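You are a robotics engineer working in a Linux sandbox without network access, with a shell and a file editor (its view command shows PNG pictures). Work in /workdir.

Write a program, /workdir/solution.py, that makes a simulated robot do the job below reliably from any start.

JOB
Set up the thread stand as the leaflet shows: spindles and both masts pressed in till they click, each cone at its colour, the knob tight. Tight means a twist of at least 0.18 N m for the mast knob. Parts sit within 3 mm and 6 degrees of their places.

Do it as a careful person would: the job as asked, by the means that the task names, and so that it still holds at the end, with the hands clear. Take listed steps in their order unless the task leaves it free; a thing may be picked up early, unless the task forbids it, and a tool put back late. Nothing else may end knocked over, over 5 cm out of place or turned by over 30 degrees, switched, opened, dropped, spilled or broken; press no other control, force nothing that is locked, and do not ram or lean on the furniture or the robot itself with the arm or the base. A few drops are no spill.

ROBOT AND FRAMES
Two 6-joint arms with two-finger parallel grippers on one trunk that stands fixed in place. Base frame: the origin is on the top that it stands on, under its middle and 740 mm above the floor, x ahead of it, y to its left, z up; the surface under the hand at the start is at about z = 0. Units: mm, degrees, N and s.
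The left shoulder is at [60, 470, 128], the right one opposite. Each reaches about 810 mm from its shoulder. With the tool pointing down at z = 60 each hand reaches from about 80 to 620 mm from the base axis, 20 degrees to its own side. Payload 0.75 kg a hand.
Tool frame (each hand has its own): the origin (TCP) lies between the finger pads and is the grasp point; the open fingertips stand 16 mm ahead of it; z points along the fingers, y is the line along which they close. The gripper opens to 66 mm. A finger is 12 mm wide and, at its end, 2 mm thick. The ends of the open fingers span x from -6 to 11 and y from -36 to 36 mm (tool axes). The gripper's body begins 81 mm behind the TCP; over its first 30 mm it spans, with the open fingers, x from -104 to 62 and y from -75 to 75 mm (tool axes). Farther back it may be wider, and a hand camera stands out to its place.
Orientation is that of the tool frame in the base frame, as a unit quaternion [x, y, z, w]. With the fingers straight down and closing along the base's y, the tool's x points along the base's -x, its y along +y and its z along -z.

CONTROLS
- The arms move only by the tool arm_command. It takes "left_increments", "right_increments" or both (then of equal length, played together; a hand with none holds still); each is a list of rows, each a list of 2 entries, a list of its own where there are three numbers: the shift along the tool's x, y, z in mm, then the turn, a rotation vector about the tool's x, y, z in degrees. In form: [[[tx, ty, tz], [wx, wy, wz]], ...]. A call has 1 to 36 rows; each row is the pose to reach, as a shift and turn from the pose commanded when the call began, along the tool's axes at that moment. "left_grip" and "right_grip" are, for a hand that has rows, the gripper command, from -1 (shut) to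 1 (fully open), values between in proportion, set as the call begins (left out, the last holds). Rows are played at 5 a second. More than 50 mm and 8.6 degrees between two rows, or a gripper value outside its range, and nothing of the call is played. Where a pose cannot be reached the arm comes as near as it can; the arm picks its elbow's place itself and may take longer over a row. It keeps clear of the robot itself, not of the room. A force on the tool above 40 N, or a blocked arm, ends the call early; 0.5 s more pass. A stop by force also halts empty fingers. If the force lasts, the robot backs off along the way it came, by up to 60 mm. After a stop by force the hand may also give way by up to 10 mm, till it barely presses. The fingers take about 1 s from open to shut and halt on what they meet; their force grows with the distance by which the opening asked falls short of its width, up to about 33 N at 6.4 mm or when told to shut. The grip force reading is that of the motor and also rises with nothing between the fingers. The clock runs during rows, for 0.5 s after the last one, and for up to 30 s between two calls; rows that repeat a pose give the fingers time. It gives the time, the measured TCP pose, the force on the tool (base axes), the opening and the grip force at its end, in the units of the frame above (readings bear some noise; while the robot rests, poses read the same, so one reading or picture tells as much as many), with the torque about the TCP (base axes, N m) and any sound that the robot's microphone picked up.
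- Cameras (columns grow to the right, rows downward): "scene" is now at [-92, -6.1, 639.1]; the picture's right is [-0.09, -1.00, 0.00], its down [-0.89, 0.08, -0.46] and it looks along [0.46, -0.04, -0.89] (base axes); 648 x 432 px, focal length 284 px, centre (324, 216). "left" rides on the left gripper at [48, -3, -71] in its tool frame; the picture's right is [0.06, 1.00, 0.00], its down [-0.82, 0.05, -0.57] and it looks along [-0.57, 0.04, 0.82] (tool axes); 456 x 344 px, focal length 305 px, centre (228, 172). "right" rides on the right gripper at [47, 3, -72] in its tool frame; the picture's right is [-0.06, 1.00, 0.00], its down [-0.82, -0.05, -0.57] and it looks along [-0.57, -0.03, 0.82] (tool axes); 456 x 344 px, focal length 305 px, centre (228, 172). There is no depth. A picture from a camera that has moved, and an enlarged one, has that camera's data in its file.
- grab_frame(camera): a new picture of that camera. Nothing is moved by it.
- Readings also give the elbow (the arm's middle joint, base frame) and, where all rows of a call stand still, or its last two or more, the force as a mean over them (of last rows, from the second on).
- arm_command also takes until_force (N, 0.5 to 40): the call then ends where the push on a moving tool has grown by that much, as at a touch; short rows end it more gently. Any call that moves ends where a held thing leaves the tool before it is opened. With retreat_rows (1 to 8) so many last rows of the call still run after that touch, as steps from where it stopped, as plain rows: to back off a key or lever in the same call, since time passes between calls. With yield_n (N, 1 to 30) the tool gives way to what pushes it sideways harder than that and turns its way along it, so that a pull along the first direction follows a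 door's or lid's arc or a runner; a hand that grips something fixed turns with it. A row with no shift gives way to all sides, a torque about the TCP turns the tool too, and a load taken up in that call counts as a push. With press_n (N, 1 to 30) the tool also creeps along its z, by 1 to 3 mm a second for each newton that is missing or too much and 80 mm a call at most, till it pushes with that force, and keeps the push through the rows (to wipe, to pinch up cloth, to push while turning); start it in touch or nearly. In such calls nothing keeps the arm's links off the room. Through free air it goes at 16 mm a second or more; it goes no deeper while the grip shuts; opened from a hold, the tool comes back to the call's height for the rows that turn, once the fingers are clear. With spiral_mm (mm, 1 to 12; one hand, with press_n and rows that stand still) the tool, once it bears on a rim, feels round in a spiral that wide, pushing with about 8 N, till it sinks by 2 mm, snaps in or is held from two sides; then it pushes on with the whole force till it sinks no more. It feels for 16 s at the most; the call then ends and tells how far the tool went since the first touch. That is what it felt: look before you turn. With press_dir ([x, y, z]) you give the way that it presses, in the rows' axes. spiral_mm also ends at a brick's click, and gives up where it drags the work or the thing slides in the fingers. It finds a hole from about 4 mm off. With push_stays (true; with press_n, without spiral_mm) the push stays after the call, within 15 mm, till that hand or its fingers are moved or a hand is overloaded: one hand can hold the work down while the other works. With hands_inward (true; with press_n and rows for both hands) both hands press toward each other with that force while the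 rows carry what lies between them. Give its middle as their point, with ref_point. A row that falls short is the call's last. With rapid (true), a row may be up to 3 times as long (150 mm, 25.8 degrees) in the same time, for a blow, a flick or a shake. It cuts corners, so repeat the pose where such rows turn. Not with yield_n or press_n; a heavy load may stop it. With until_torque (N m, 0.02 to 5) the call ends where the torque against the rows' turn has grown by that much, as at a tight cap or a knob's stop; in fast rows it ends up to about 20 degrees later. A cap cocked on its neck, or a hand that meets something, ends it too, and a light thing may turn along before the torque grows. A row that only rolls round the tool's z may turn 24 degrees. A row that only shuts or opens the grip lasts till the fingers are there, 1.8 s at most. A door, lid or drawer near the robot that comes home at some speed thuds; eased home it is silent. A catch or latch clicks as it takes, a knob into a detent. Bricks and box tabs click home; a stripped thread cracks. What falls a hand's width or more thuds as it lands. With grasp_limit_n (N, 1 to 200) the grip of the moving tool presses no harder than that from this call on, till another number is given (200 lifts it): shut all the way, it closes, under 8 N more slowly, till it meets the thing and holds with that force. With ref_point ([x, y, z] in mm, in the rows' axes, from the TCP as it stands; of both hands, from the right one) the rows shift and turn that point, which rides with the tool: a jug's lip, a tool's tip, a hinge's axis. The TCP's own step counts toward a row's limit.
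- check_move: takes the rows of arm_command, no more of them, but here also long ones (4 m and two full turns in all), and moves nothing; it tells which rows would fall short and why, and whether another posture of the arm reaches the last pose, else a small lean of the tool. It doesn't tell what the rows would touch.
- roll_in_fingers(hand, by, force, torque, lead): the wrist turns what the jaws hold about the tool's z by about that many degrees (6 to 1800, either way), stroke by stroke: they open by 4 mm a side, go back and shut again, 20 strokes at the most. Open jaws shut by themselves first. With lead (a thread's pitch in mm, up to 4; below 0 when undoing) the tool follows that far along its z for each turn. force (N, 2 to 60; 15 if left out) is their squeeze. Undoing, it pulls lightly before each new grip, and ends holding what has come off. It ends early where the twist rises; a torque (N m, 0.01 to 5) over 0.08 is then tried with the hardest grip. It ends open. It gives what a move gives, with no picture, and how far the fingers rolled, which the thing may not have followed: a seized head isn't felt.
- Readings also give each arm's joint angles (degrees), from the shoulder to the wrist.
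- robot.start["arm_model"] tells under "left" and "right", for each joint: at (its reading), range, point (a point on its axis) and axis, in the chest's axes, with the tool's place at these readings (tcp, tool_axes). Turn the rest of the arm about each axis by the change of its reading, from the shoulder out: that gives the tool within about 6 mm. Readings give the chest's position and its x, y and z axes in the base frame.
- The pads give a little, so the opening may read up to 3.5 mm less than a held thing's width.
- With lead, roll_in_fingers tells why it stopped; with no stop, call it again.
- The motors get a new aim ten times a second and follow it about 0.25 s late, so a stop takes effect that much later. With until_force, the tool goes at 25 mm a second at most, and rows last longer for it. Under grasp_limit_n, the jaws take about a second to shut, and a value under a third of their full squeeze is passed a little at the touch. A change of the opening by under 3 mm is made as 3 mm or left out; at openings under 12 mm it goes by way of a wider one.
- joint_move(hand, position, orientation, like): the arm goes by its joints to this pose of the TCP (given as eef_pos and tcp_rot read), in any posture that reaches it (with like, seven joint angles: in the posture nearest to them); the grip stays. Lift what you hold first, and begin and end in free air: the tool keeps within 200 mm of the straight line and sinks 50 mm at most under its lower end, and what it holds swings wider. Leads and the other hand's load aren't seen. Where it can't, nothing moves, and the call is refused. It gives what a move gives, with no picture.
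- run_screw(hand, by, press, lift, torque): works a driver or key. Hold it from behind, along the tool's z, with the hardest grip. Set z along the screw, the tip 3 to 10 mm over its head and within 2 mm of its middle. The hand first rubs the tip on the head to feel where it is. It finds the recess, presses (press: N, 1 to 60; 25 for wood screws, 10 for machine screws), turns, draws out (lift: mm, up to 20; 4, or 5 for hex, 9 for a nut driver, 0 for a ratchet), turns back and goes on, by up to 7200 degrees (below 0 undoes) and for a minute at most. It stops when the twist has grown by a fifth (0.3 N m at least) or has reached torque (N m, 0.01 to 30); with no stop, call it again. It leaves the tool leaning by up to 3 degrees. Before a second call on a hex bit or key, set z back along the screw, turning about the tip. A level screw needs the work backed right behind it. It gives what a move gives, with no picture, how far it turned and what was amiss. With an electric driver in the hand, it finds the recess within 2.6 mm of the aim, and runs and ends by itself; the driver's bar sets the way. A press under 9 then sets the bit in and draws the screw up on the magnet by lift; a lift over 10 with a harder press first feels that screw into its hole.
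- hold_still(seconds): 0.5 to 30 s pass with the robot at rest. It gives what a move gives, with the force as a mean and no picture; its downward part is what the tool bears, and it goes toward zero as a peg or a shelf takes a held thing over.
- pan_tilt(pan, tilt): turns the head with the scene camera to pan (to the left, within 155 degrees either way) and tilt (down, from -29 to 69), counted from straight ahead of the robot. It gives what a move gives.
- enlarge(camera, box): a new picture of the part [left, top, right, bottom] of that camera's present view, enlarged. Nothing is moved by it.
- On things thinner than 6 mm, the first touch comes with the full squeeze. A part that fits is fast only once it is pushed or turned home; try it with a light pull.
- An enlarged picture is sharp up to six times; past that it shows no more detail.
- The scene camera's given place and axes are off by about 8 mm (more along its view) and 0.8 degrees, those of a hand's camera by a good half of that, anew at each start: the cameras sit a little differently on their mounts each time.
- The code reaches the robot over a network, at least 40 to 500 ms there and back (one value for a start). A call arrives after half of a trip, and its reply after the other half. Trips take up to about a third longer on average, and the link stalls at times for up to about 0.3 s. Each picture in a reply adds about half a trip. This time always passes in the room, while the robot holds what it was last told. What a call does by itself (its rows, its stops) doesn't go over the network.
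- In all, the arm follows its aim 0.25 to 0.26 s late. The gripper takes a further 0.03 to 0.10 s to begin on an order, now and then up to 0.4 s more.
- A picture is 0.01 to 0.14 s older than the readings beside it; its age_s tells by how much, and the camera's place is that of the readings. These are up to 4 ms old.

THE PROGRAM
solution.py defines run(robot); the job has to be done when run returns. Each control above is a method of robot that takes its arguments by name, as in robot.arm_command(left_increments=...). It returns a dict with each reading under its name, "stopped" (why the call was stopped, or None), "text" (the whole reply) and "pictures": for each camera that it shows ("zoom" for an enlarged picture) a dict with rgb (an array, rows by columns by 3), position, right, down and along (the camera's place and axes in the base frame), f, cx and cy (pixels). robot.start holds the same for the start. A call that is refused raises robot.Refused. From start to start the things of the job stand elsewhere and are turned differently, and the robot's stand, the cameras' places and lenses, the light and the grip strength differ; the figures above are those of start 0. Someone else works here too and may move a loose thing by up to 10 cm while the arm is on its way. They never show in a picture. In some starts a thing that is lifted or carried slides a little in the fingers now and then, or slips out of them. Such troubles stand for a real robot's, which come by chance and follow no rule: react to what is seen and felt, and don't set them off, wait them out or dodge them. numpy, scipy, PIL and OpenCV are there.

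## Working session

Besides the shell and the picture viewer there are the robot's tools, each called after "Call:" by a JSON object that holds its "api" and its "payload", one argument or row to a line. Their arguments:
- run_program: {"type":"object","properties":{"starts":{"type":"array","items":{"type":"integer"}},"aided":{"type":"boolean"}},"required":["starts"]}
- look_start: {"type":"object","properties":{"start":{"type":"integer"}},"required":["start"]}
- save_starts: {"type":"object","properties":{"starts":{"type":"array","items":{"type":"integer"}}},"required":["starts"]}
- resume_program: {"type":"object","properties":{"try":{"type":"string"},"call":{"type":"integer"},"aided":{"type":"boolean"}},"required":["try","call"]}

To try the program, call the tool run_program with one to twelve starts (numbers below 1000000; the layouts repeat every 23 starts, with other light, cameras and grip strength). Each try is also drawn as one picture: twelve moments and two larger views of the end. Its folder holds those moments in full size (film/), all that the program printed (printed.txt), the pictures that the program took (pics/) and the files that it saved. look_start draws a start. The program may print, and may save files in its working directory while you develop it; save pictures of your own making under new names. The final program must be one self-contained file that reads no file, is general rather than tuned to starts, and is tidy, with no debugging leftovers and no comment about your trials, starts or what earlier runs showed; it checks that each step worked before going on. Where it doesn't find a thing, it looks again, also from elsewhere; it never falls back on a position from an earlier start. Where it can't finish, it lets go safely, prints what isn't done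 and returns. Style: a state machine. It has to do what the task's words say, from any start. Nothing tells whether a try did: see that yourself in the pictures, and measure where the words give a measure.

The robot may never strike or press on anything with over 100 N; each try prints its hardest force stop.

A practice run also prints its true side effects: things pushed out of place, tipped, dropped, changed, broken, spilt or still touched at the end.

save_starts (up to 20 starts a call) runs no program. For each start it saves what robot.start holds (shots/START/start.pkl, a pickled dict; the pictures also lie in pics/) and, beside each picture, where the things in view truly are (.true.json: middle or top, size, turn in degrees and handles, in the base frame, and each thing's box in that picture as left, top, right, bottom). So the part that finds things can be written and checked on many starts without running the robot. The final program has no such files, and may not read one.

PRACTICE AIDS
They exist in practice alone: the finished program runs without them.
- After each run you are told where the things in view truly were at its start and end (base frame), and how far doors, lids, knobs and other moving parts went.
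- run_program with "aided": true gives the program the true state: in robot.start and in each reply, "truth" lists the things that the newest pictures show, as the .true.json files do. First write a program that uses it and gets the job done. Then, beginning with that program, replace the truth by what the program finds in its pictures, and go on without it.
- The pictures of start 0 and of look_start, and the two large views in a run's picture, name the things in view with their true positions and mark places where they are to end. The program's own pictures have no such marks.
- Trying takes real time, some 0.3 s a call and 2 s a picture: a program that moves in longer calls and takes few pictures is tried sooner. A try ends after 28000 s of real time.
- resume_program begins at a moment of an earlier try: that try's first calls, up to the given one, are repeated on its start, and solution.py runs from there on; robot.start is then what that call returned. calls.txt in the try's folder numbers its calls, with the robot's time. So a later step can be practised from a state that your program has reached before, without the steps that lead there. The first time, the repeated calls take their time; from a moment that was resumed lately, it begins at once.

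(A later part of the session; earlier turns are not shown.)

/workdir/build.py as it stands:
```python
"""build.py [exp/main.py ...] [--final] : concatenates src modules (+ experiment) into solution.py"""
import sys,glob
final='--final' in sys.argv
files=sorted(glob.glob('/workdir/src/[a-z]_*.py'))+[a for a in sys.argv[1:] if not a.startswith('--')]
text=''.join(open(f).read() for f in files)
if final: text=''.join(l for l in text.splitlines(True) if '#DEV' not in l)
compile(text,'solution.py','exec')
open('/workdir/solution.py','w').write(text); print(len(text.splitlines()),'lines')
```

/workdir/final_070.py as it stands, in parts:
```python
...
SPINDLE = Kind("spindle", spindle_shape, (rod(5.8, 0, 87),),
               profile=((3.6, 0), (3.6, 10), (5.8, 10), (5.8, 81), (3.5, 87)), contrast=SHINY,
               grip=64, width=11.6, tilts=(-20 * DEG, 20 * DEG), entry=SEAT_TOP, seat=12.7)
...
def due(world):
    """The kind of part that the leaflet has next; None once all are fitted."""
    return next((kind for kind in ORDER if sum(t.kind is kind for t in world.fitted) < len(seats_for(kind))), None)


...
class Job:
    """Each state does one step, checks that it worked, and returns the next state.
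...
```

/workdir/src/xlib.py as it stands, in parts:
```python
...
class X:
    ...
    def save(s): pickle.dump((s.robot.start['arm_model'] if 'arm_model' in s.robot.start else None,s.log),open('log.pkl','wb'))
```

Call:
{"api": "run_program", "payload": {
  "starts": [200,201,202,203,204,205,206,207,208,209,210,211]
}}

```text
start 200: the program ran to its end; ended at 1138 s after 589 calls; force stops 0; side effects: none; picture: runs/070_start200/film.png
truly, at the start (base frame, mm): thread stand base middle [329.0, 25.0, 20.0], turned -99.0 degrees; cone holder middle [123.0, -28.0, 16.0], turned 155.0 degrees; overlock cone middle [309.0, 311.0, 48.0], turned 180.0 degrees; cone holder middle [524.0, -375.0, 16.0], turned 86.0 degrees; overlock cone middle [102.0, 177.0, 48.0], turned 177.0 degrees; cone holder middle [111.0, 76.0, 16.0], turned 150.0 degrees; overlock cone middle [402.0, 341.0, 48.0], turned 86.0 degrees; cone holder middle [462.0, -228.0, 16.0], turned -84.0 degrees; overlock cone middle [134.0, 278.0, 48.0], turned -164.0 degrees; thread guide bar middle [223.0, 19.0, 7.0], turned -91.0 degrees; spindle middle [350.0, -225.0, 59.0], turned -94.0 degrees; spindle middle [348.0, -263.0, 59.0], turned -94.0 degrees; spindle middle [345.0, -301.0, 59.0], turned -94.0 degrees; spindle middle [343.0, -338.0, 59.0], turned -94.0 degrees; lower mast middle [340.0, -378.0, 83.0], turned -94.0 degrees; mast extension middle [274.0, -252.0, 58.0], turned -58.0 degrees
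truly, at the end (base frame, mm): thread stand base middle [223.0, -79.0, 20.0], turned -119.0 degrees; overlock cone middle [296.0, 48.0, 75.0], turned 151.0 degrees; overlock cone middle [255.0, -27.0, 75.0], turned -167.0 degrees; overlock cone middle [196.0, -134.0, 75.0], turned 73.0 degrees; overlock cone middle [155.0, -208.0, 75.0], turned -88.0 degrees; thread guide bar middle [226.0, -81.0, 248.0], turned 61.0 degrees; spindle middle [296.0, 46.0, 56.0], turned -119.0 degrees; lower mast middle [226.0, -81.0, 90.0], turned -29.0 degrees; mast extension middle [226.0, -81.0, 209.0], turned -29.0 degrees; mast knob middle [226.0, -81.0, 264.0], turned 81.0 degrees; spindle block middle [341.0, -304.0, 13.0], turned -93.0 degrees; leaflet middle [596.0, 257.0, 133.0], turned -97.0 degrees
haul: the right arm was stopped: stopped in row 4 (right hand): the held thing left the tool; the commanded pose is now the measured one
The knob is tight, at a twist of 0.41 N m.
The thread stand is set up.

start 201: the program ran to its end; ended at 1217 s after 659 calls; force stops 0; side effects: none; picture: runs/070_start201/film.png
truly, at the start (base frame, mm): thread stand base middle [340.0, 28.0, 20.0], turned -88.0 degrees; cone holder middle [84.0, -248.0, 16.0], turned 55.0 degrees; overlock cone middle [404.0, 321.0, 48.0], turned -75.0 degrees; cone holder middle [475.0, -333.0, 16.0], turned -117.0 degrees; overlock cone middle [194.0, 303.0, 48.0], turned 71.0 degrees; cone holder middle [486.0, -10.0, 16.0], turned -83.0 degrees; overlock cone middle [299.0, 293.0, 48.0], turned -79.0 degrees; cone holder middle [219.0, -406.0, 16.0], turned -21.0 degrees; overlock cone middle [386.0, 447.0, 48.0], turned -71.0 degrees; thread guide bar middle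 [141.0, 89.0, 7.0], turned -74.0 degrees; spindle middle [387.0, -202.0, 59.0], turned -92.0 degrees; spindle middle [386.0, -240.0, 59.0], turned -92.0 degrees; spindle middle [385.0, -278.0, 59.0], turned -92.0 degrees; spindle middle [384.0, -316.0, 59.0], turned -92.0 degrees; lower mast middle [383.0, -356.0, 83.0], turned -92.0 degrees; mast extension middle [343.0, -409.0, 58.0], turned -99.0 degrees
truly, at the end (base frame, mm): thread stand base middle [280.0, -125.0, 20.0], turned -95.0 degrees; cone holder middle [296.0, 18.0, 39.0], turned 98.0 degrees; overlock cone middle [297.0, 19.0, 75.0], turned -110.0 degrees; overlock cone middle [289.0, -64.0, 75.0], turned 135.0 degrees; overlock cone middle [279.0, -186.0, 75.0], turned -54.0 degrees; cone holder middle [272.0, -271.0, 39.0], turned -145.0 degrees; overlock cone middle [273.0, -271.0, 75.0], turned 160.0 degrees; thread guide bar middle [284.0, -125.0, 248.0], turned -95.0 degrees; lower mast middle [284.0, -126.0, 90.0], turned -95.0 degrees; mast extension middle [284.0, -126.0, 209.0], turned -95.0 degrees; mast knob middle [284.0, -126.0, 264.0], turned 22.0 degrees; spindle block middle [383.0, -281.0, 13.0], turned -91.0 degrees; leaflet middle [613.0, 378.0, 133.0], turned -100.0 degrees
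pick: the right arm was stopped: stopped in row 10 (right hand): the held thing left the tool; the commanded pose is now the measured one
place: the right arm was stopped: stopped in row 7 (right hand): the held thing left the tool; the commanded pose is now the measured one
place: the left arm was stopped: stopped in row 8 (left hand): the held thing left the tool; the commanded pose is now the measured one
The knob is tight, at a twist of 0.38 N m.
The thread stand is set up.

start 202: the program ran to its end; ended at 1178 s after 619 calls; force stops 0; side effects: none; picture: runs/070_start202/film.png
truly, at the start (base frame, mm): thread stand base middle [527.0, 12.0, 20.0], turned 177.0 degrees; cone holder middle [529.0, -198.0, 16.0], turned -85.0 degrees; overlock cone middle [440.0, 313.0, 48.0], turned -169.0 degrees; cone holder middle [164.0, -302.0, 16.0], turned 126.0 degrees; overlock cone middle [293.0, 301.0, 48.0], turned -55.0 degrees; cone holder middle [524.0, -402.0, 16.0], turned 131.0 degrees; overlock cone middle [406.0, 417.0, 48.0], turned 50.0 degrees; cone holder middle [321.0, -410.0, 16.0], turned -106.0 degrees; overlock cone middle [287.0, 481.0, 48.0], turned 96.0 degrees; thread guide bar middle [320.0, -136.0, 7.0], turned -178.0 degrees; spindle middle [390.0, -229.0, 59.0], turned -85.0 degrees; spindle middle [393.0, -266.0, 59.0], turned -85.0 degrees; spindle middle [397.0, -304.0, 59.0], turned -85.0 degrees; spindle middle [400.0, -342.0, 59.0], turned -85.0 degrees; lower mast middle [404.0, -382.0, 83.0], turned -85.0 degrees; mast extension middle [326.0, -337.0, 58.0], turned -63.0 degrees
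truly, at the end (base frame, mm): thread stand base middle [184.0, -63.0, 20.0], turned -142.0 degrees; cone holder middle [233.0, -30.0, 39.0], turned -48.0 degrees; overlock cone middle [299.0, 25.0, 75.0], turned 154.0 degrees; cone holder middle [300.0, 24.0, 39.0], turned -122.0 degrees; overlock cone middle [234.0, -30.0, 75.0], turned -91.0 degrees; overlock cone middle [140.0, -104.0, 75.0], turned -17.0 degrees; cone holder middle [139.0, -104.0, 39.0], turned -38.0 degrees; overlock cone middle [71.0, -155.0, 75.0], turned -92.0 degrees; thread guide bar middle [186.0, -66.0, 248.0], turned -142.0 degrees; lower mast middle [186.0, -66.0, 90.0], turned -52.0 degrees; mast extension middle [186.0, -66.0, 209.0], turned -52.0 degrees; mast knob middle [186.0, -66.0, 264.0], turned 55.0 degrees; spindle block middle [395.0, -307.0, 13.0], turned -84.0 degrees; leaflet middle [617.0, 349.0, 133.0], turned -85.0 degrees
The knob is tight, at a twist of 0.36 N m.
The thread stand is set up.

start 203: the program ran to its end; ended at 1031 s after 558 calls; force stops 0; side effects: none; picture: runs/070_start203/film.png
truly, at the start (base frame, mm): thread stand base middle [523.0, 18.0, 20.0], turned 5.0 degrees; cone holder middle [143.0, -228.0, 16.0], turned -28.0 degrees; overlock cone middle [350.0, 232.0, 48.0], turned -101.0 degrees; cone holder middle [532.0, -106.0, 16.0], turned 24.0 degrees; overlock cone middle [240.0, 254.0, 48.0], turned -72.0 degrees; cone holder middle [350.0, -147.0, 16.0], turned 155.0 degrees; overlock cone middle [374.0, 398.0, 48.0], turned 20.0 degrees; cone holder middle [354.0, -362.0, 16.0], turned 91.0 degrees; overlock cone middle [202.0, 466.0, 48.0], turned -111.0 degrees; thread guide bar middle [181.0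, 55.0, 7.0], turned -122.0 degrees; spindle middle [516.0, -189.0, 59.0], turned -79.0 degrees; spindle middle [523.0, -226.0, 59.0], turned -79.0 degrees; spindle middle [531.0, -263.0, 59.0], turned -79.0 degrees; spindle middle [538.0, -300.0, 59.0], turned -79.0 degrees; lower mast middle [546.0, -340.0, 83.0], turned -79.0 degrees; mast extension middle [443.0, -275.0, 58.0], turned -87.0 degrees
truly, at the end (base frame, mm): thread stand base middle [236.0, -93.0, 20.0], turned 16.0 degrees; overlock cone middle [94.0, -129.0, 75.0], turned -145.0 degrees; cone holder middle [95.0, -130.0, 39.0], turned 11.0 degrees; overlock cone middle [176.0, -107.0, 75.0], turned -72.0 degrees; overlock cone middle [292.0, -73.0, 75.0], turned -40.0 degrees; overlock cone middle [374.0, -51.0, 75.0], turned 39.0 degrees; thread guide bar middle [235.0, -90.0, 248.0], turned 16.0 degrees; lower mast middle [235.0, -90.0, 90.0], turned 16.0 degrees; mast extension middle [235.0, -90.0, 209.0], turned -74.0 degrees; mast knob middle [235.0, -90.0, 264.0], turned -165.0 degrees; leaflet middle [605.0, 381.0, 133.0], turned -72.0 degrees; spindle block middle [529.0, -266.0, 13.0], turned -79.0 degrees
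The knob is tight, at a twist of 0.42 N m.
The thread stand is set up.

start 204: the program ran to its end; ended at 1193 s after 604 calls; force stops 0; side effects: none; picture: runs/070_start204/film.png
truly, at the start (base frame, mm): thread stand base middle [348.0, 42.0, 20.0], turned -87.0 degrees; cone holder middle [125.0, -71.0, 16.0], turned 176.0 degrees; overlock cone middle [326.0, 345.0, 48.0], turned -165.0 degrees; cone holder middle [103.0, -273.0, 16.0], turned 153.0 degrees; overlock cone middle [97.0, 269.0, 48.0], turned -166.0 degrees; cone holder middle [184.0, -159.0, 16.0], turned 77.0 degrees; overlock cone middle [355.0, 450.0, 48.0], turned 91.0 degrees; cone holder middle [512.0, -84.0, 16.0], turned 157.0 degrees; overlock cone middle [259.0, 480.0, 48.0], turned 4.0 degrees; thread guide bar middle [232.0, 60.0, 7.0], turned -89.0 degrees; spindle middle [398.0, -214.0, 59.0], turned -55.0 degrees; spindle middle [419.0, -245.0, 59.0], turned -55.0 degrees; spindle middle [441.0, -277.0, 59.0], turned -55.0 degrees; spindle middle [463.0, -308.0, 59.0], turned -55.0 degrees; lower mast middle [486.0, -341.0, 83.0], turned -55.0 degrees; mast extension middle [268.0, -294.0, 58.0], turned -87.0 degrees
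truly, at the end (base frame, mm): thread stand base middle [228.0, -59.0, 20.0], turned -84.0 degrees; overlock cone middle [216.0, 85.0, 75.0], turned 157.0 degrees; cone holder middle [238.0, -119.0, 39.0], turned 54.0 degrees; overlock cone middle [224.0, 2.0, 75.0], turned -130.0 degrees; overlock cone middle [238.0, -120.0, 75.0], turned -23.0 degrees; cone holder middle [248.0, -204.0, 39.0], turned 89.0 degrees; overlock cone middle [249.0, -204.0, 75.0], turned -140.0 degrees; thread guide bar middle [232.0, -59.0, 248.0], turned -84.0 degrees; spindle middle [215.0, 85.0, 56.0], turned 47.0 degrees; lower mast middle [232.0, -59.0, 90.0], turned 6.0 degrees; mast extension middle [232.0, -59.0, 209.0], turned -83.0 degrees; mast knob middle [232.0, -59.0, 264.0], turned -170.0 degrees; spindle block middle [440.0, -280.0, 13.0], turned -55.0 degrees; leaflet middle [621.0, 340.0, 133.0], turned -75.0 degrees
The knob is tight, at a twist of 0.36 N m.
The thread stand is set up.

start 205: the program ran to its end; ended at 2303 s after 760 calls; force stops 0; side effects: none; picture: runs/070_start205/film.png
truly, at the start (base frame, mm): thread stand base middle [337.0, 19.0, 20.0], turned -95.0 degrees; cone holder middle [541.0, -21.0, 16.0], turned 67.0 degrees; overlock cone middle [413.0, 276.0, 48.0], turned 179.0 degrees; cone holder middle [101.0, -99.0, 16.0], turned -73.0 degrees; overlock cone middle [327.0, 301.0, 48.0], turned 72.0 degrees; cone holder middle [463.0, 29.0, 16.0], turned 75.0 degrees; overlock cone middle [403.0, 487.0, 48.0], turned 56.0 degrees; cone holder middle [366.0, -344.0, 16.0], turned -54.0 degrees; overlock cone middle [266.0, 491.0, 48.0], turned 101.0 degrees; thread guide bar middle [227.0, 33.0, 7.0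], turned -90.0 degrees; spindle middle [584.0, -137.0, 59.0], turned -122.0 degrees; spindle middle [563.0, -169.0, 59.0], turned -122.0 degrees; spindle middle [543.0, -201.0, 59.0], turned -122.0 degrees; spindle middle [523.0, -234.0, 59.0], turned -122.0 degrees; lower mast middle [502.0, -268.0, 83.0], turned -122.0 degrees; mast extension middle [426.0, -248.0, 58.0], turned -62.0 degrees
truly, at the end (base frame, mm): thread stand base middle [305.0, -115.0, 20.0], turned -93.0 degrees; cone holder middle [541.0, -21.0, 16.0], turned 67.0 degrees; overlock cone middle [413.0, 276.0, 48.0], turned 179.0 degrees; cone holder middle [101.0, -99.0, 16.0], turned -73.0 degrees; overlock cone middle [327.0, 301.0, 48.0], turned 72.0 degrees; cone holder middle [463.0, 29.0, 16.0], turned 75.0 degrees; overlock cone middle [403.0, 487.0, 48.0], turned 56.0 degrees; cone holder middle [366.0, -344.0, 16.0], turned -54.0 degrees; overlock cone middle [266.0, 491.0, 48.0], turned 101.0 degrees; thread guide bar middle [194.0, 0.0, 7.0], turned -90.0 degrees; spindle middle [317.0, 29.0, 56.0], turned -164.0 degrees; spindle middle [312.0, -56.0, 56.0], turned 147.0 degrees; spindle middle [305.0, -175.0, 56.0], turned 162.0 degrees; spindle middle [298.0, -208.0, 17.0], turned 71.0 degrees; lower mast middle [498.0, -267.0, 83.0], turned -122.0 degrees; mast extension middle [426.0, -248.0, 58.0], turned -62.0 degrees
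place: the spindle does not go into its place
inspect: the spindle is not in its place
hunt: the spindle is nowhere to be seen
hunt: the spindle is nowhere to be seen
hunt: the spindle is nowhere to be seen
Not done: 1 x spindle, 4 x cone holder, 4 x cone, 1 x lower mast, 1 x mast extension, 1 x guide bar, 1 x knob

start 206: the program ran to its end; ended at 1243 s after 630 calls; force stops 0; side effects: none; picture: runs/070_start206/film.png
truly, at the start (base frame, mm): thread stand base middle [357.0, 36.0, 20.0], turned -96.0 degrees; cone holder middle [481.0, -36.0, 16.0], turned -12.0 degrees; overlock cone middle [433.0, 313.0, 48.0], turned -38.0 degrees; cone holder middle [161.0, -330.0, 16.0], turned -1.0 degrees; overlock cone middle [168.0, 290.0, 48.0], turned 119.0 degrees; cone holder middle [161.0, -179.0, 16.0], turned 166.0 degrees; overlock cone middle [328.0, 300.0, 48.0], turned 93.0 degrees; cone holder middle [504.0, -339.0, 16.0], turned -119.0 degrees; overlock cone middle [187.0, 408.0, 48.0], turned 140.0 degrees; thread guide bar middle [228.0, 73.0, 7.0], turned -100.0 degrees; spindle middle [382.0, -229.0, 59.0], turned -84.0 degrees; spindle middle [386.0, -267.0, 59.0], turned -84.0 degrees; spindle middle [390.0, -305.0, 59.0], turned -84.0 degrees; spindle middle [395.0, -343.0, 59.0], turned -84.0 degrees; lower mast middle [399.0, -382.0, 83.0], turned -84.0 degrees; mast extension middle [248.0, -232.0, 58.0], turned -116.0 degrees
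truly, at the end (base frame, mm): thread stand base middle [280.0, -128.0, 20.0], turned -111.0 degrees; cone holder middle [305.0, -73.0, 39.0], turned -62.0 degrees; overlock cone middle [335.0, 6.0, 75.0], turned -109.0 degrees; overlock cone middle [305.0, -73.0, 75.0], turned -155.0 degrees; overlock cone middle [263.0, -186.0, 75.0], turned 13.0 degrees; cone holder middle [231.0, -264.0, 39.0], turned -79.0 degrees; overlock cone middle [232.0, -264.0, 75.0], turned 132.0 degrees; thread guide bar middle [283.0, -129.0, 248.0], turned -111.0 degrees; spindle middle [231.0, -265.0, 56.0], turned -51.0 degrees; lower mast middle [283.0, -129.0, 90.0], turned -21.0 degrees; mast extension middle [283.0, -129.0, 209.0], turned -111.0 degrees; mast knob middle [283.0, -129.0, 264.0], turned 113.0 degrees; spindle block middle [388.0, -308.0, 13.0], turned -83.0 degrees; leaflet middle [638.0, 233.0, 133.0], turned -79.0 degrees
place: the left arm was stopped: stopped in row 8 (left hand): the held thing left the tool; the commanded pose is now the measured one
The knob is tight, at a twist of 0.34 N m.
The thread stand is set up.

start 207: the program ran to its end; ended at 1147 s after 556 calls; force stops 0; side effects: none; picture: runs/070_start207/film.png
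truly, at the start (base frame, mm): thread stand base middle [294.0, -5.0, 20.0], turned -90.0 degrees; cone holder middle [444.0, -402.0, 16.0], turned 111.0 degrees; overlock cone middle [271.0, 283.0, 48.0], turned -175.0 degrees; cone holder middle [156.0, -182.0, 16.0], turned -148.0 degrees; overlock cone middle [40.0, 164.0, 48.0], turned -158.0 degrees; cone holder middle [509.0, -138.0, 16.0], turned 128.0 degrees; overlock cone middle [347.0, 401.0, 48.0], turned -19.0 degrees; cone holder middle [261.0, -520.0, 16.0], turned 113.0 degrees; overlock cone middle [163.0, 339.0, 48.0], turned -9.0 degrees; thread guide bar middle [175.0, 41.0, 7.0], turned 85.0 degrees; spindle middle [370.0, -265.0, 59.0], turned -100.0 degrees; spindle middle [363.0, -302.0, 59.0], turned -100.0 degrees; spindle middle [356.0, -340.0, 59.0], turned -100.0 degrees; spindle middle [349.0, -377.0, 59.0], turned -100.0 degrees; lower mast middle [342.0, -416.0, 83.0], turned -100.0 degrees; mast extension middle [240.0, -306.0, 58.0], turned -77.0 degrees
truly, at the end (base frame, mm): thread stand base middle [264.0, -79.0, 20.0], turned -99.0 degrees; overlock cone middle [290.0, 63.0, 75.0], turned -153.0 degrees; overlock cone middle [276.0, -19.0, 75.0], turned 149.0 degrees; overlock cone middle [259.0, -138.0, 75.0], turned -148.0 degrees; cone holder middle [245.0, -222.0, 39.0], turned 137.0 degrees; overlock cone middle [245.0, -221.0, 75.0], turned -2.0 degrees; thread guide bar middle [267.0, -79.0, 248.0], turned 81.0 degrees; lower mast middle [267.0, -79.0, 90.0], turned -9.0 degrees; mast extension middle [267.0, -79.0, 209.0], turned -99.0 degrees; mast knob middle [267.0, -79.0, 264.0], turned -33.0 degrees; spindle block middle [355.0, -342.0, 13.0], turned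 -100.0 degrees; leaflet middle [576.0, 204.0, 133.0], turned -80.0 degrees
The knob is tight, at a twist of 0.35 N m.
The thread stand is set up.

start 208: the program ran to its end; ended at 1070 s after 600 calls; force stops 0; side effects: none; picture: runs/070_start208/film.png
truly, at the start (base frame, mm): thread stand base middle [430.0, 27.0, 20.0], turned -5.0 degrees; cone holder middle [549.0, -408.0, 16.0], turned 143.0 degrees; overlock cone middle [242.0, 154.0, 48.0], turned 76.0 degrees; cone holder middle [180.0, -302.0, 16.0], turned 70.0 degrees; overlock cone middle [118.0, 193.0, 48.0], turned 169.0 degrees; cone holder middle [322.0, -496.0, 16.0], turned 118.0 degrees; overlock cone middle [389.0, 362.0, 48.0], turned -151.0 degrees; cone holder middle [506.0, -292.0, 16.0], turned 53.0 degrees; overlock cone middle [239.0, 420.0, 48.0], turned 155.0 degrees; thread guide bar middle [293.0, -71.0, 7.0], turned 178.0 degrees; spindle middle [389.0, -192.0, 59.0], turned -89.0 degrees; spindle middle [390.0, -230.0, 59.0], turned -89.0 degrees; spindle middle [390.0, -268.0, 59.0], turned -89.0 degrees; spindle middle [391.0, -306.0, 59.0], turned -89.0 degrees; lower mast middle [392.0, -346.0, 83.0], turned -89.0 degrees; mast extension middle [311.0, -284.0, 58.0], turned -72.0 degrees
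truly, at the end (base frame, mm): thread stand base middle [233.0, -94.0, 20.0], turned 18.0 degrees; overlock cone middle [92.0, -136.0, 75.0], turned 48.0 degrees; cone holder middle [370.0, -47.0, 39.0], turned 89.0 degrees; overlock cone middle [174.0, -109.0, 75.0], turned -158.0 degrees; overlock cone middle [288.0, -73.0, 75.0], turned 168.0 degrees; overlock cone middle [371.0, -47.0, 75.0], turned 8.0 degrees; thread guide bar middle [232.0, -91.0, 248.0], turned -162.0 degrees; lower mast middle [232.0, -91.0, 90.0], turned -72.0 degrees; mast extension middle [232.0, -91.0, 209.0], turned -72.0 degrees; mast knob middle [232.0, -91.0, 264.0], turned -60.0 degrees; spindle block middle [390.0, -270.0, 13.0], turned -89.0 degrees; leaflet middle [606.0, 346.0, 133.0], turned -99.0 degrees
haul: the left arm was stopped: stopped in row 4 (left hand): the held thing left the tool; the commanded pose is now the measured one
place: the right arm was stopped: stopped in row 7 (right hand): the held thing left the tool; the commanded pose is now the measured one
The knob is tight, at a twist of 0.33 N m.
The thread stand is set up.

start 209: the program ran to its end; ended at 1137 s after 579 calls; force stops 0; side effects: none; picture: runs/070_start209/film.png
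truly, at the start (base frame, mm): thread stand base middle [343.0, 31.0, 20.0], turned -91.0 degrees; cone holder middle [392.0, -355.0, 16.0], turned -105.0 degrees; overlock cone middle [385.0, 315.0, 48.0], turned -83.0 degrees; cone holder middle [458.0, -460.0, 16.0], turned 153.0 degrees; overlock cone middle [291.0, 288.0, 48.0], turned -74.0 degrees; cone holder middle [484.0, 6.0, 16.0], turned -91.0 degrees; overlock cone middle [387.0, 406.0, 48.0], turned 93.0 degrees; cone holder middle [240.0, -169.0, 16.0], turned 98.0 degrees; overlock cone middle [297.0, 487.0, 48.0], turned 175.0 degrees; thread guide bar middle [170.0, 85.0, 7.0], turned -59.0 degrees; spindle middle [480.0, -203.0, 59.0], turned -78.0 degrees; spindle middle [488.0, -240.0, 59.0], turned -78.0 degrees; spindle middle [495.0, -277.0, 59.0], turned -78.0 degrees; spindle middle [503.0, -314.0, 59.0], turned -78.0 degrees; lower mast middle [511.0, -354.0, 83.0], turned -78.0 degrees; mast extension middle [309.0, -390.0, 58.0], turned -106.0 degrees
truly, at the end (base frame, mm): thread stand base middle [327.0, -124.0, 20.0], turned -80.0 degrees; cone holder middle [341.0, -183.0, 39.0], turned -140.0 degrees; overlock cone middle [305.0, 18.0, 75.0], turned -118.0 degrees; cone holder middle [356.0, -265.0, 39.0], turned -168.0 degrees; overlock cone middle [319.0, -65.0, 75.0], turned -94.0 degrees; overlock cone middle [342.0, -183.0, 75.0], turned 88.0 degrees; overlock cone middle [356.0, -266.0, 75.0], turned 36.0 degrees; thread guide bar middle [331.0, -123.0, 248.0], turned -80.0 degrees; lower mast middle [330.0, -123.0, 90.0], turned -80.0 degrees; mast extension middle [330.0, -123.0, 209.0], turned -80.0 degrees; mast knob middle [330.0, -123.0, 264.0], turned -87.0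 degrees; leaflet middle [591.0, 269.0, 133.0], turned -96.0 degrees; spindle block middle [496.0, -279.0, 13.0], turned -78.0 degrees
The knob is tight, at a twist of 0.35 N m.
The thread stand is set up.

start 210: the program ran to its end; ended at 1089 s after 587 calls; force stops 0; side effects: none; picture: runs/070_start210/film.png
truly, at the start (base frame, mm): thread stand base middle [294.0, -5.0, 20.0], turned -90.0 degrees; cone holder middle [502.0, -167.0, 16.0], turned -117.0 degrees; overlock cone middle [341.0, 274.0, 48.0], turned -106.0 degrees; cone holder middle [11.0, -195.0, 16.0], turned 80.0 degrees; overlock cone middle [98.0, 224.0, 48.0], turned 128.0 degrees; cone holder middle [262.0, -267.0, 16.0], turned 111.0 degrees; overlock cone middle [302.0, 418.0, 48.0], turned -13.0 degrees; cone holder middle [274.0, -519.0, 16.0], turned -41.0 degrees; overlock cone middle [65.0, 329.0, 48.0], turned -64.0 degrees; thread guide bar middle [107.0, 0.0, 7.0], turned 97.0 degrees; spindle middle [361.0, -294.0, 59.0], turned -70.0 degrees; spindle middle [374.0, -329.0, 59.0], turned -70.0 degrees; spindle middle [387.0, -365.0, 59.0], turned -70.0 degrees; spindle middle [400.0, -401.0, 59.0], turned -70.0 degrees; lower mast middle [414.0, -438.0, 83.0], turned -70.0 degrees; mast extension middle [303.0, -424.0, 58.0], turned -121.0 degrees
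truly, at the end (base frame, mm): thread stand base middle [234.0, -87.0, 20.0], turned -70.0 degrees; cone holder middle [257.0, -142.0, 39.0], turned -97.0 degrees; overlock cone middle [186.0, 52.0, 75.0], turned -146.0 degrees; cone holder middle [216.0, -29.0, 39.0], turned 55.0 degrees; overlock cone middle [216.0, -30.0, 75.0], turned 58.0 degrees; overlock cone middle [258.0, -144.0, 75.0], turned -158.0 degrees; cone holder middle [288.0, -221.0, 39.0], turned 11.0 degrees; overlock cone middle [289.0, -220.0, 75.0], turned -44.0 degrees; thread guide bar middle [237.0, -85.0, 248.0], turned 110.0 degrees; spindle middle [187.0, 50.0, 56.0], turned -25.0 degrees; lower mast middle [237.0, -86.0, 90.0], turned 20.0 degrees; mast extension middle [237.0, -86.0, 209.0], turned -70.0 degrees; mast knob middle [237.0, -86.0, 264.0], turned 151.0 degrees; spindle block middle [384.0, -368.0, 13.0], turned -68.0 degrees; leaflet middle [585.0, 222.0, 133.0], turned -78.0 degrees
pick: the purple cone is not where it was
The knob is tight, at a twist of 0.46 N m.
The thread stand is set up.

start 211: the program ran to its end; ended at 1252 s after 631 calls; force stops 0; side effects: none; picture: runs/070_start211/film.png
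truly, at the start (base frame, mm): thread stand base middle [367.0, 70.0, 20.0], turned 93.0 degrees; cone holder middle [82.0, -250.0, 16.0], turned -122.0 degrees; overlock cone middle [318.0, 311.0, 48.0], turned -11.0 degrees; cone holder middle [138.0, -54.0, 16.0], turned -88.0 degrees; overlock cone middle [171.0, 254.0, 48.0], turned 131.0 degrees; cone holder middle [488.0, -454.0, 16.0], turned 68.0 degrees; overlock cone middle [356.0, 428.0, 48.0], turned 18.0 degrees; cone holder middle [541.0, -251.0, 16.0], turned 62.0 degrees; overlock cone middle [203.0, 371.0, 48.0], turned 53.0 degrees; thread guide bar middle [237.0, -10.0, 7.0], turned -89.0 degrees; spindle middle [306.0, -164.0, 59.0], turned -59.0 degrees; spindle middle [326.0, -197.0, 59.0], turned -59.0 degrees; spindle middle [346.0, -229.0, 59.0], turned -59.0 degrees; spindle middle [365.0, -262.0, 59.0], turned -59.0 degrees; lower mast middle [386.0, -296.0, 83.0], turned -59.0 degrees; mast extension middle [243.0, -232.0, 58.0], turned -53.0 degrees
truly, at the end (base frame, mm): thread stand base middle [202.0, -50.0, 20.0], turned 49.0 degrees; cone holder middle [296.0, 61.0, 39.0], turned 31.0 degrees; overlock cone middle [103.0, -156.0, 75.0], turned -126.0 degrees; overlock cone middle [158.0, -94.0, 75.0], turned 180.0 degrees; overlock cone middle [239.0, -1.0, 75.0], turned -40.0 degrees; overlock cone middle [296.0, 61.0, 75.0], turned 86.0 degrees; thread guide bar middle [200.0, -48.0, 248.0], turned -132.0 degrees; spindle middle [295.0, 61.0, 56.0], turned -116.0 degrees; lower mast middle [200.0, -48.0, 90.0], turned -41.0 degrees; mast extension middle [200.0, -48.0, 209.0], turned -41.0 degrees; mast knob middle [200.0, -48.0, 264.0], turned -176.0 degrees; spindle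 block middle [344.0, -234.0, 13.0], turned -58.0 degrees; leaflet middle [570.0, 224.0, 133.0], turned -86.0 degrees
The knob is tight, at a twist of 0.34 N m.
The thread stand is set up.
```

View /workdir/runs/070_start205/film.png

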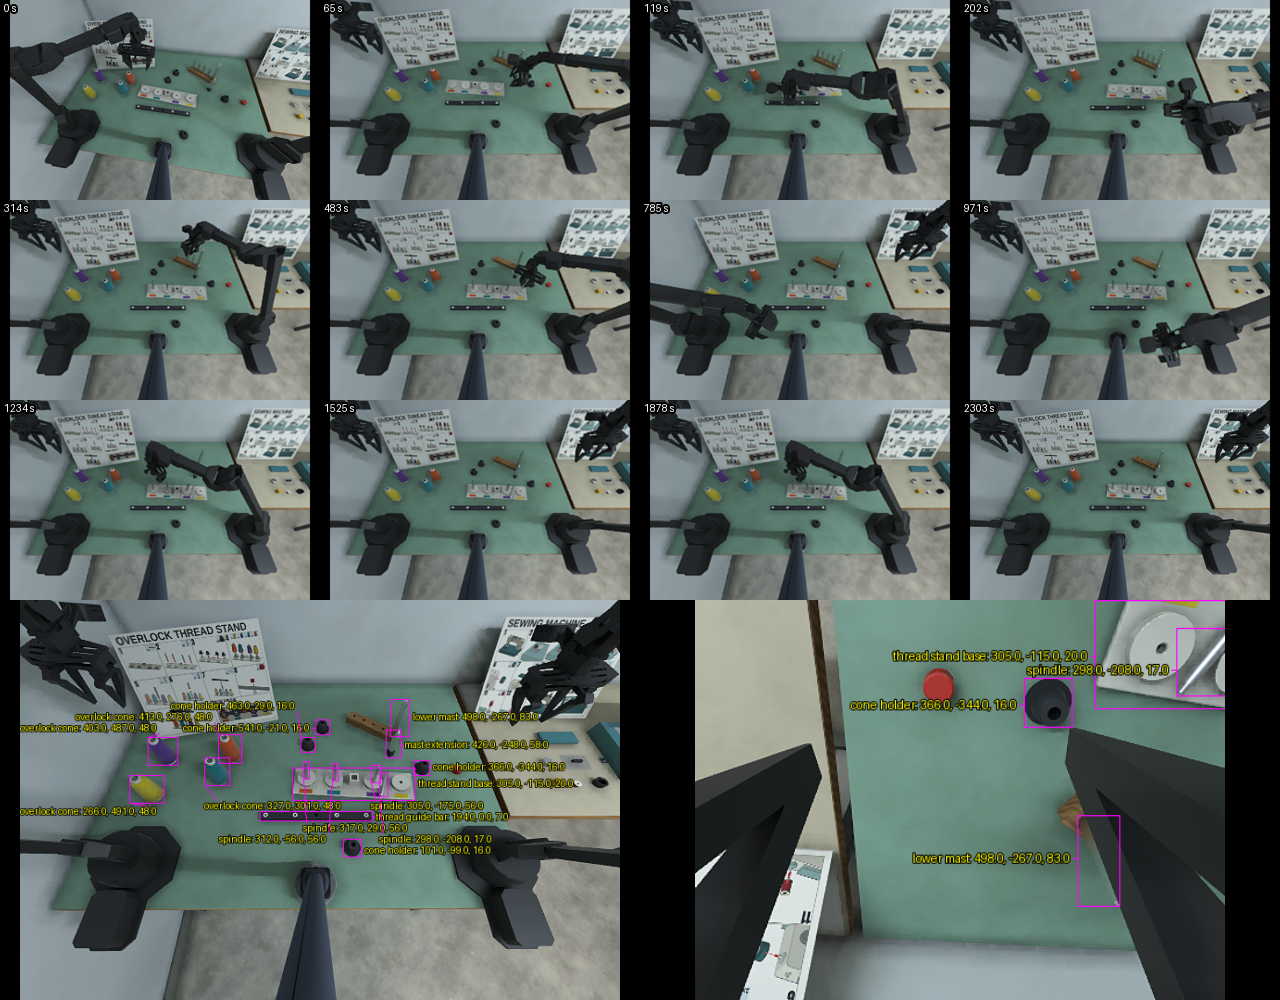

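```bash
cd /workdir && ls runs/070_start205/pics | grep png | sort -n | tr '\n' ' ' | cut -c1-6000; echo; awk 'NR>1{printf "%s:%.1f%s ", $1, $2-p, ($4=="arm_command"?"":"("substr($4,1,4)")")} {p=$2}' runs/070_start205/calls.txt | tr ' ' '\n' | sed -n 150,400p | tr '\n' ' '
```

```text
000_left.png 000_right.png 000_scene.png 005_zoom.png 006_zoom.png 007_zoom.png 008_zoom.png 009_zoom.png 010_zoom.png 013_left.png 015_left.png 018_left.png 020_left.png 023_left.png 025_left.png 028_left.png 033_right.png 036_right.png 038_right.png 041_right.png 043_right.png 046_right.png 049_right.png 053_left.png 067_left.png 072_right.png 074_right.png 081_right.png 092_right.png 103_right.png 106_zoom.png 107_zoom.png 108_zoom.png 109_zoom.png 110_zoom.png 111_zoom.png 113_left.png 116_left.png 118_left.png 122_right.png 124_right.png 127_right.png 129_right.png 131_right.png 140_right.png 150_right.png 163_right.png 165_right.png 172_right.png 181_right.png 192_right.png 194_right.png 201_right.png 210_right.png 222_right.png 224_right.png 232_right.png 243_right.png 256_right.png 274_right.png 285_right.png 301_zoom.png 302_zoom.png 303_zoom.png 304_zoom.png 305_zoom.png 306_zoom.png 308_right.png 325_right.png 327_right.png 329_right.png 334_zoom.png 335_zoom.png 336_zoom.png 337_zoom.png 338_zoom.png 339_zoom.png 340_zoom.png 341_zoom.png 342_zoom.png 343_zoom.png 344_zoom.png 345_zoom.png 348_right.png 350_right.png 352_right.png 354_right.png 356_right.png 359_right.png 361_right.png 363_right.png 365_right.png 367_right.png 370_right.png 372_right.png 374_right.png 377_right.png 380_right.png 382_right.png 384_right.png 386_right.png 389_right.png 392_right.png 394_right.png 396_right.png 398_right.png 400_right.png 403_right.png 406_left.png 408_left.png 411_left.png 414_left.png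 416_left.png 418_left.png 420_left.png 422_left.png 424_left.png 427_left.png 430_right.png 432_right.png 434_right.png 436_right.png 439_right.png 441_right.png 443_right.png 445_right.png 448_left.png 452_right.png 454_right.png 456_right.png 458_right.png 460_right.png 462_right.png 464_right.png 467_right.png 470_right.png 472_right.png 474_right.png 476_right.png 479_right.png 482_left.png 485_right.png 488_left.png 490_left.png 494_zoom.png 495_zoom.png 496_zoom.png 497_zoom.png 498_zoom.png 499_zoom.png 500_zoom.png 501_zoom.png 502_zoom.png 503_zoom.png 504_zoom.png 505_zoom.png 508_right.png 510_right.png 512_right.png 514_right.png 516_right.png 518_right.png 520_right.png 522_right.png 524_right.png 528_right.png 530_right.png 532_right.png 534_right.png 537_right.png 539_right.png 541_right.png 544_right.png 546_right.png 549_right.png 551_right.png 553_right.png 555_right.png 557_right.png 559_right.png 562_right.png 565_left.png 567_left.png 570_left.png 574_right.png 577_right.png 580_right.png 583_left.png 585_left.png 587_left.png 589_left.png 591_left.png 593_left.png 596_left.png 601_right.png 603_right.png 606_right.png 608_right.png 610_right.png 612_right.png 614_right.png 616_right.png 620_left.png 623_right.png 625_right.png 628_right.png 630_right.png 632_right.png 634_right.png 636_right.png 639_right.png 642_right.png 644_right.png 647_left.png 650_right.png 653_left.png 655_left.png 659_zoom.png 660_zoom.png 661_zoom.png 662_zoom.png 663_zoom.png 664_zoom.png 665_zoom.png 666_zoom.png 667_zoom.png 668_zoom.png 669_zoom.png 670_zoom.png 673_right.png 675_right.png 677_right.png 679_right.png 681_right.png 683_right.png 685_right.png 687_right.png 689_right.png 692_right.png 694_right.png 696_right.png 699_right.png 701_right.png 703_right.png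 705_right.png 708_right.png 710_right.png 712_right.png 715_right.png 717_right.png 720_right.png 722_right.png 724_right.png 726_right.png 728_right.png 730_right.png 732_right.png 736_left.png 738_left.png 742_left.png 744_left.png 746_left.png 749_left.png 751_left.png 753_left.png 755_left.png 757_left.png 759_left.png 761_left.png 763_left.png 767_right.png 769_right.png 771_right.png 773_right.png 775_right.png 777_right.png 779_right.png 781_right.png 784_left.png 787_right.png 789_right.png 791_right.png 794_right.png 796_right.png 798_right.png 800_right.png 802_right.png 805_right.png 807_right.png 810_left.png 813_right.png 816_left.png 818_left.png 822_zoom.png 823_zoom.png 824_zoom.png 825_zoom.png 826_zoom.png 827_zoom.png 

151:0.2(grab) 152:5.6 153:1.3 154:1.2 155:1.9 156:1.8 157:1.9 158:1.5 159:1.8 160:3.8 161:0.1(grab) 162:2.4 163:0.1(grab) 164:1.4 165:1.3 166:1.9 167:2.6 168:6.3 169:0.2(grab) 170:1.9 171:1.3 172:1.3 173:1.2 174:1.5 175:1.6 176:2.3 177:0.2(grab) 178:5.4 179:1.3 180:1.2 181:1.9 182:1.9 183:1.9 184:1.8 185:1.5 186:1.9 187:3.6 188:0.2(grab) 189:2.3 190:0.2(grab) 191:1.6 192:1.2 193:1.8 194:2.7 195:5.6 196:5.2 197:0.1(grab) 198:2.1 199:1.1 200:1.2 201:1.3 202:1.2 203:1.3 204:1.3 205:1.2 206:1.9 207:0.2(grab) 208:1.9 209:1.2 210:1.3 211:1.3 212:1.2 213:1.2 214:1.3 215:1.3 216:1.2 217:1.2 218:1.3 219:1.8 220:0.2(grab) 221:1.8 222:1.3 223:1.3 224:1.3 225:1.3 226:1.2 227:1.3 228:1.2 229:1.3 230:1.3 231:1.3 232:1.2 233:1.3 234:1.3 235:1.2 236:1.9 237:0.1(grab) 238:1.7 239:1.3 240:1.2 241:1.3 242:1.2 243:1.3 244:1.3 245:1.3 246:1.8 247:0.2(grab) 248:1.9 249:1.3 250:1.2 251:1.3 252:1.2 253:1.3 254:1.3 255:1.3 256:1.2 257:1.4 258:1.4 259:2.1 260:1.4 261:5.2 262:0.1(enla) 263:0.3(enla) 264:0.2(enla) 265:0.2(enla) 266:0.2(enla) 267:0.3(enla) 268:6.4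 269:0.1(grab) 270:2.1 271:1.2 272:1.3 273:1.4 274:1.3 275:1.2 276:1.3 277:1.2 278:1.3 279:1.2 280:1.3 281:1.3 282:1.4 283:1.7 284:2.3 285:0.2(grab) 286:2.2 287:0.2(grab) 288:3.8 289:0.1(grab) 290:1.6 291:1.5 292:3.1 293:0.1(enla) 294:0.3(enla) 295:0.2(enla) 296:0.2(enla) 297:0.2(enla) 298:0.3(enla) 299:2.3(enla) 300:0.4(enla) 301:0.3(enla) 302:0.2(enla) 303:0.3(enla) 304:0.2(enla) 305:32.6 306:0.2(grab) 307:1.3 308:0.2(grab) 309:1.9 310:0.2(grab) 311:11.6 312:0.1(grab) 313:9.7 314:0.1(grab) 315:4.0 316:0.2(grab) 317:6.6 318:0.1(grab) 319:9.3 320:0.2(grab) 321:4.6 322:0.1(grab) 323:7.4 324:0.2(grab) 325:10.1 326:0.2(grab) 327:4.8 328:0.4(grab) 329:5.4 330:0.1(grab) 331:13.2 332:6.4 333:0.2(grab) 334:12.9 335:0.1(grab) 336:2.6 337:0.2(grab) 338:7.5 339:0.2(grab) 340:11.5 341:0.2(grab) 342:5.0 343:4.7 344:0.1(grab) 345:5.6 346:0.2(grab) 347:11.0 348:0.1(grab) 349:3.8 350:0.2(grab) 351:3.7 352:0.2(grab) 353:10.1 354:0.1(grab) 355:12.5 356:0.2(grab) 357:11.6 358:7.7 359:0.1(grab) 360:5.2 361:0.1(grab) 362:5.1 363:4.7 364:0.1(grab) 365:11.6 366:0.1(grab) 367:3.4 368:0.2(grab) 369:7.4 370:0.1(grab) 371:13.9 372:0.1(grab) 373:8.6 374:0.2(grab) 375:5.4 376:0.1(grab) 377:3.8 378:0.2(grab) 379:10.1 380:3.5 381:0.1(grab) 382:7.4 383:0.2(grab) 384:4.5 385:0.2(grab) 386:10.4 387:0.2(grab) 388:7.5 389:0.2(grab) 390:8.9 391:0.2(grab) 392:3.8 393:0.2(grab) 394:6.6 395:0.2(grab) 396:9.6 397:5.3 398:0.1(grab) 399:14.4 400:3.9 401:0.1(grab) 
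```

```bash
cd /workdir && python3 - <<'E'
from PIL import Image, ImageDraw
ns=[192,194,201,222,224,232,243,256,274,285,308,325,327,329,348,350]
M=Image.new('RGB',(380*4,287*4))
for i,n in enumerate(ns):
    im=Image.open(f'runs/070_start205/pics/{n}_right.png').convert('RGB').resize((380,287),Image.LANCZOS); ImageDraw.Draw(im).text((4,4),str(n),fill='yellow'); M.paste(im,(i%4*380,i//4*287))
M.save('view/m.png')
E
```

```text
(no output)
```

View /workdir/view/m.png

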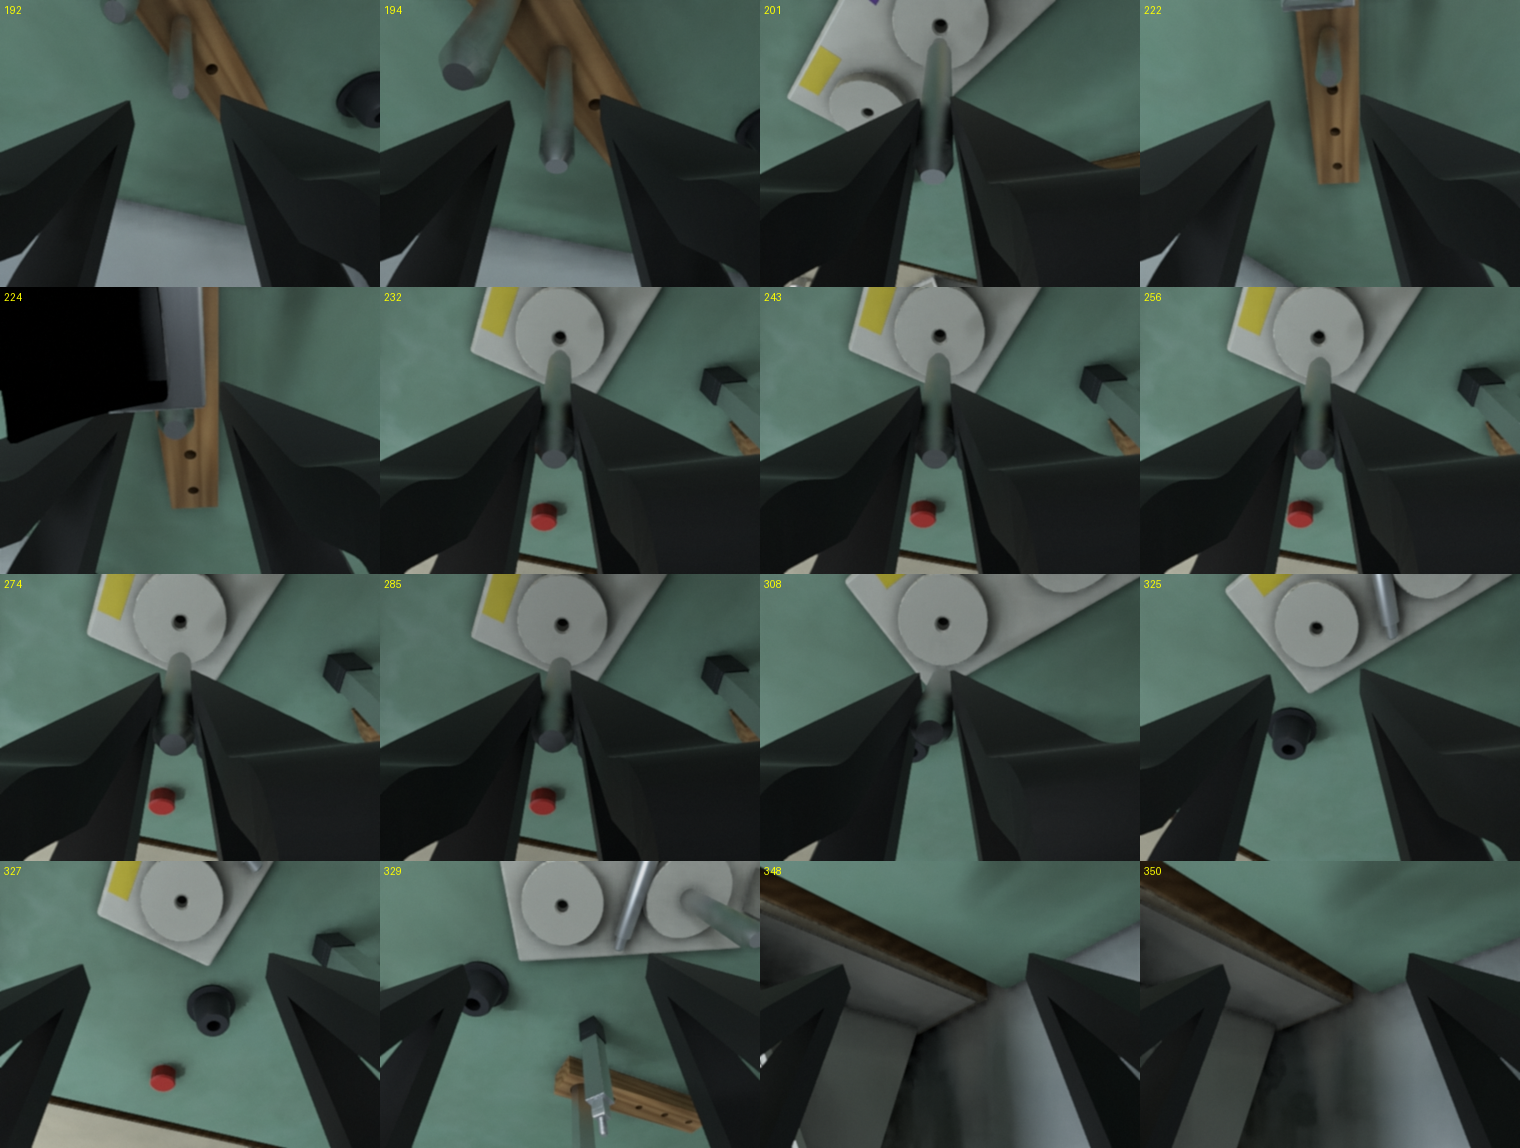

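```bash
cd /workdir && cp -r src src_bak17 && cat > exp/short.py <<'E'


Job.MOST_SETBACKS = 3
_choose = Job.choose
def choose(self):
    return self.finish if due(self.world) is not SPINDLE and all(t.home for t in self.world.fitted) else _choose(self)
Job.choose = choose
E
python3 build.py exp/short.py
```

```text
2759 lines
```

Call:
{"api": "run_program", "payload": {
  "starts": [205]
}}

```text
start 205: the program ran to its end; ended at 596 s after 358 calls; force stops 0; side effects: none; picture: runs/071_start205/film.png
truly, at the start (base frame, mm): thread stand base middle [337.0, 19.0, 20.0], turned -95.0 degrees; cone holder middle [541.0, -21.0, 16.0], turned 67.0 degrees; overlock cone middle [413.0, 276.0, 48.0], turned 179.0 degrees; cone holder middle [101.0, -99.0, 16.0], turned -73.0 degrees; overlock cone middle [327.0, 301.0, 48.0], turned 72.0 degrees; cone holder middle [463.0, 29.0, 16.0], turned 75.0 degrees; overlock cone middle [403.0, 487.0, 48.0], turned 56.0 degrees; cone holder middle [366.0, -344.0, 16.0], turned -54.0 degrees; overlock cone middle [266.0, 491.0, 48.0], turned 101.0 degrees; thread guide bar middle [227.0, 33.0, 7.0], turned -90.0 degrees; spindle middle [584.0, -137.0, 59.0], turned -122.0 degrees; spindle middle [563.0, -169.0, 59.0], turned -122.0 degrees; spindle middle [543.0, -201.0, 59.0], turned -122.0 degrees; spindle middle [523.0, -234.0, 59.0], turned -122.0 degrees; lower mast middle [502.0, -268.0, 83.0], turned -122.0 degrees; mast extension middle [426.0, -248.0, 58.0], turned -62.0 degrees
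truly, at the end (base frame, mm): thread stand base middle [320.0, -113.0, 20.0], turned -100.0 degrees; cone holder middle [541.0, -21.0, 16.0], turned 67.0 degrees; overlock cone middle [413.0, 276.0, 48.0], turned 179.0 degrees; cone holder middle [101.0, -99.0, 16.0], turned -73.0 degrees; overlock cone middle [327.0, 301.0, 48.0], turned 72.0 degrees; cone holder middle [463.0, 29.0, 16.0], turned 75.0 degrees; overlock cone middle [403.0, 487.0, 48.0], turned 56.0 degrees; cone holder middle [366.0, -344.0, 16.0], turned -54.0 degrees; overlock cone middle [266.0, 491.0, 48.0], turned 101.0 degrees; thread guide bar middle [227.0, 33.0, 7.0], turned -90.0 degrees; spindle middle [349.0, 29.0, 56.0], turned -151.0 degrees; spindle middle [334.0, -55.0, 56.0], turned 140.0 degrees; spindle middle [314.0, -173.0, 56.0], turned 156.0 degrees; spindle middle [232.0, -221.0, 13.0], turned 125.0 degrees; lower mast middle [500.0, -267.0, 83.0], turned -122.0 degrees; mast extension middle [426.0, -248.0, 58.0], turned -62.0 degrees
place: the spindle does not go into its place
place: the spindle does not go into its place
inspect: the spindle is not in its place
Not done: 1 x spindle, 4 x cone holder, 4 x cone, 1 x lower mast, 1 x mast extension, 1 x guide bar, 1 x knob
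```

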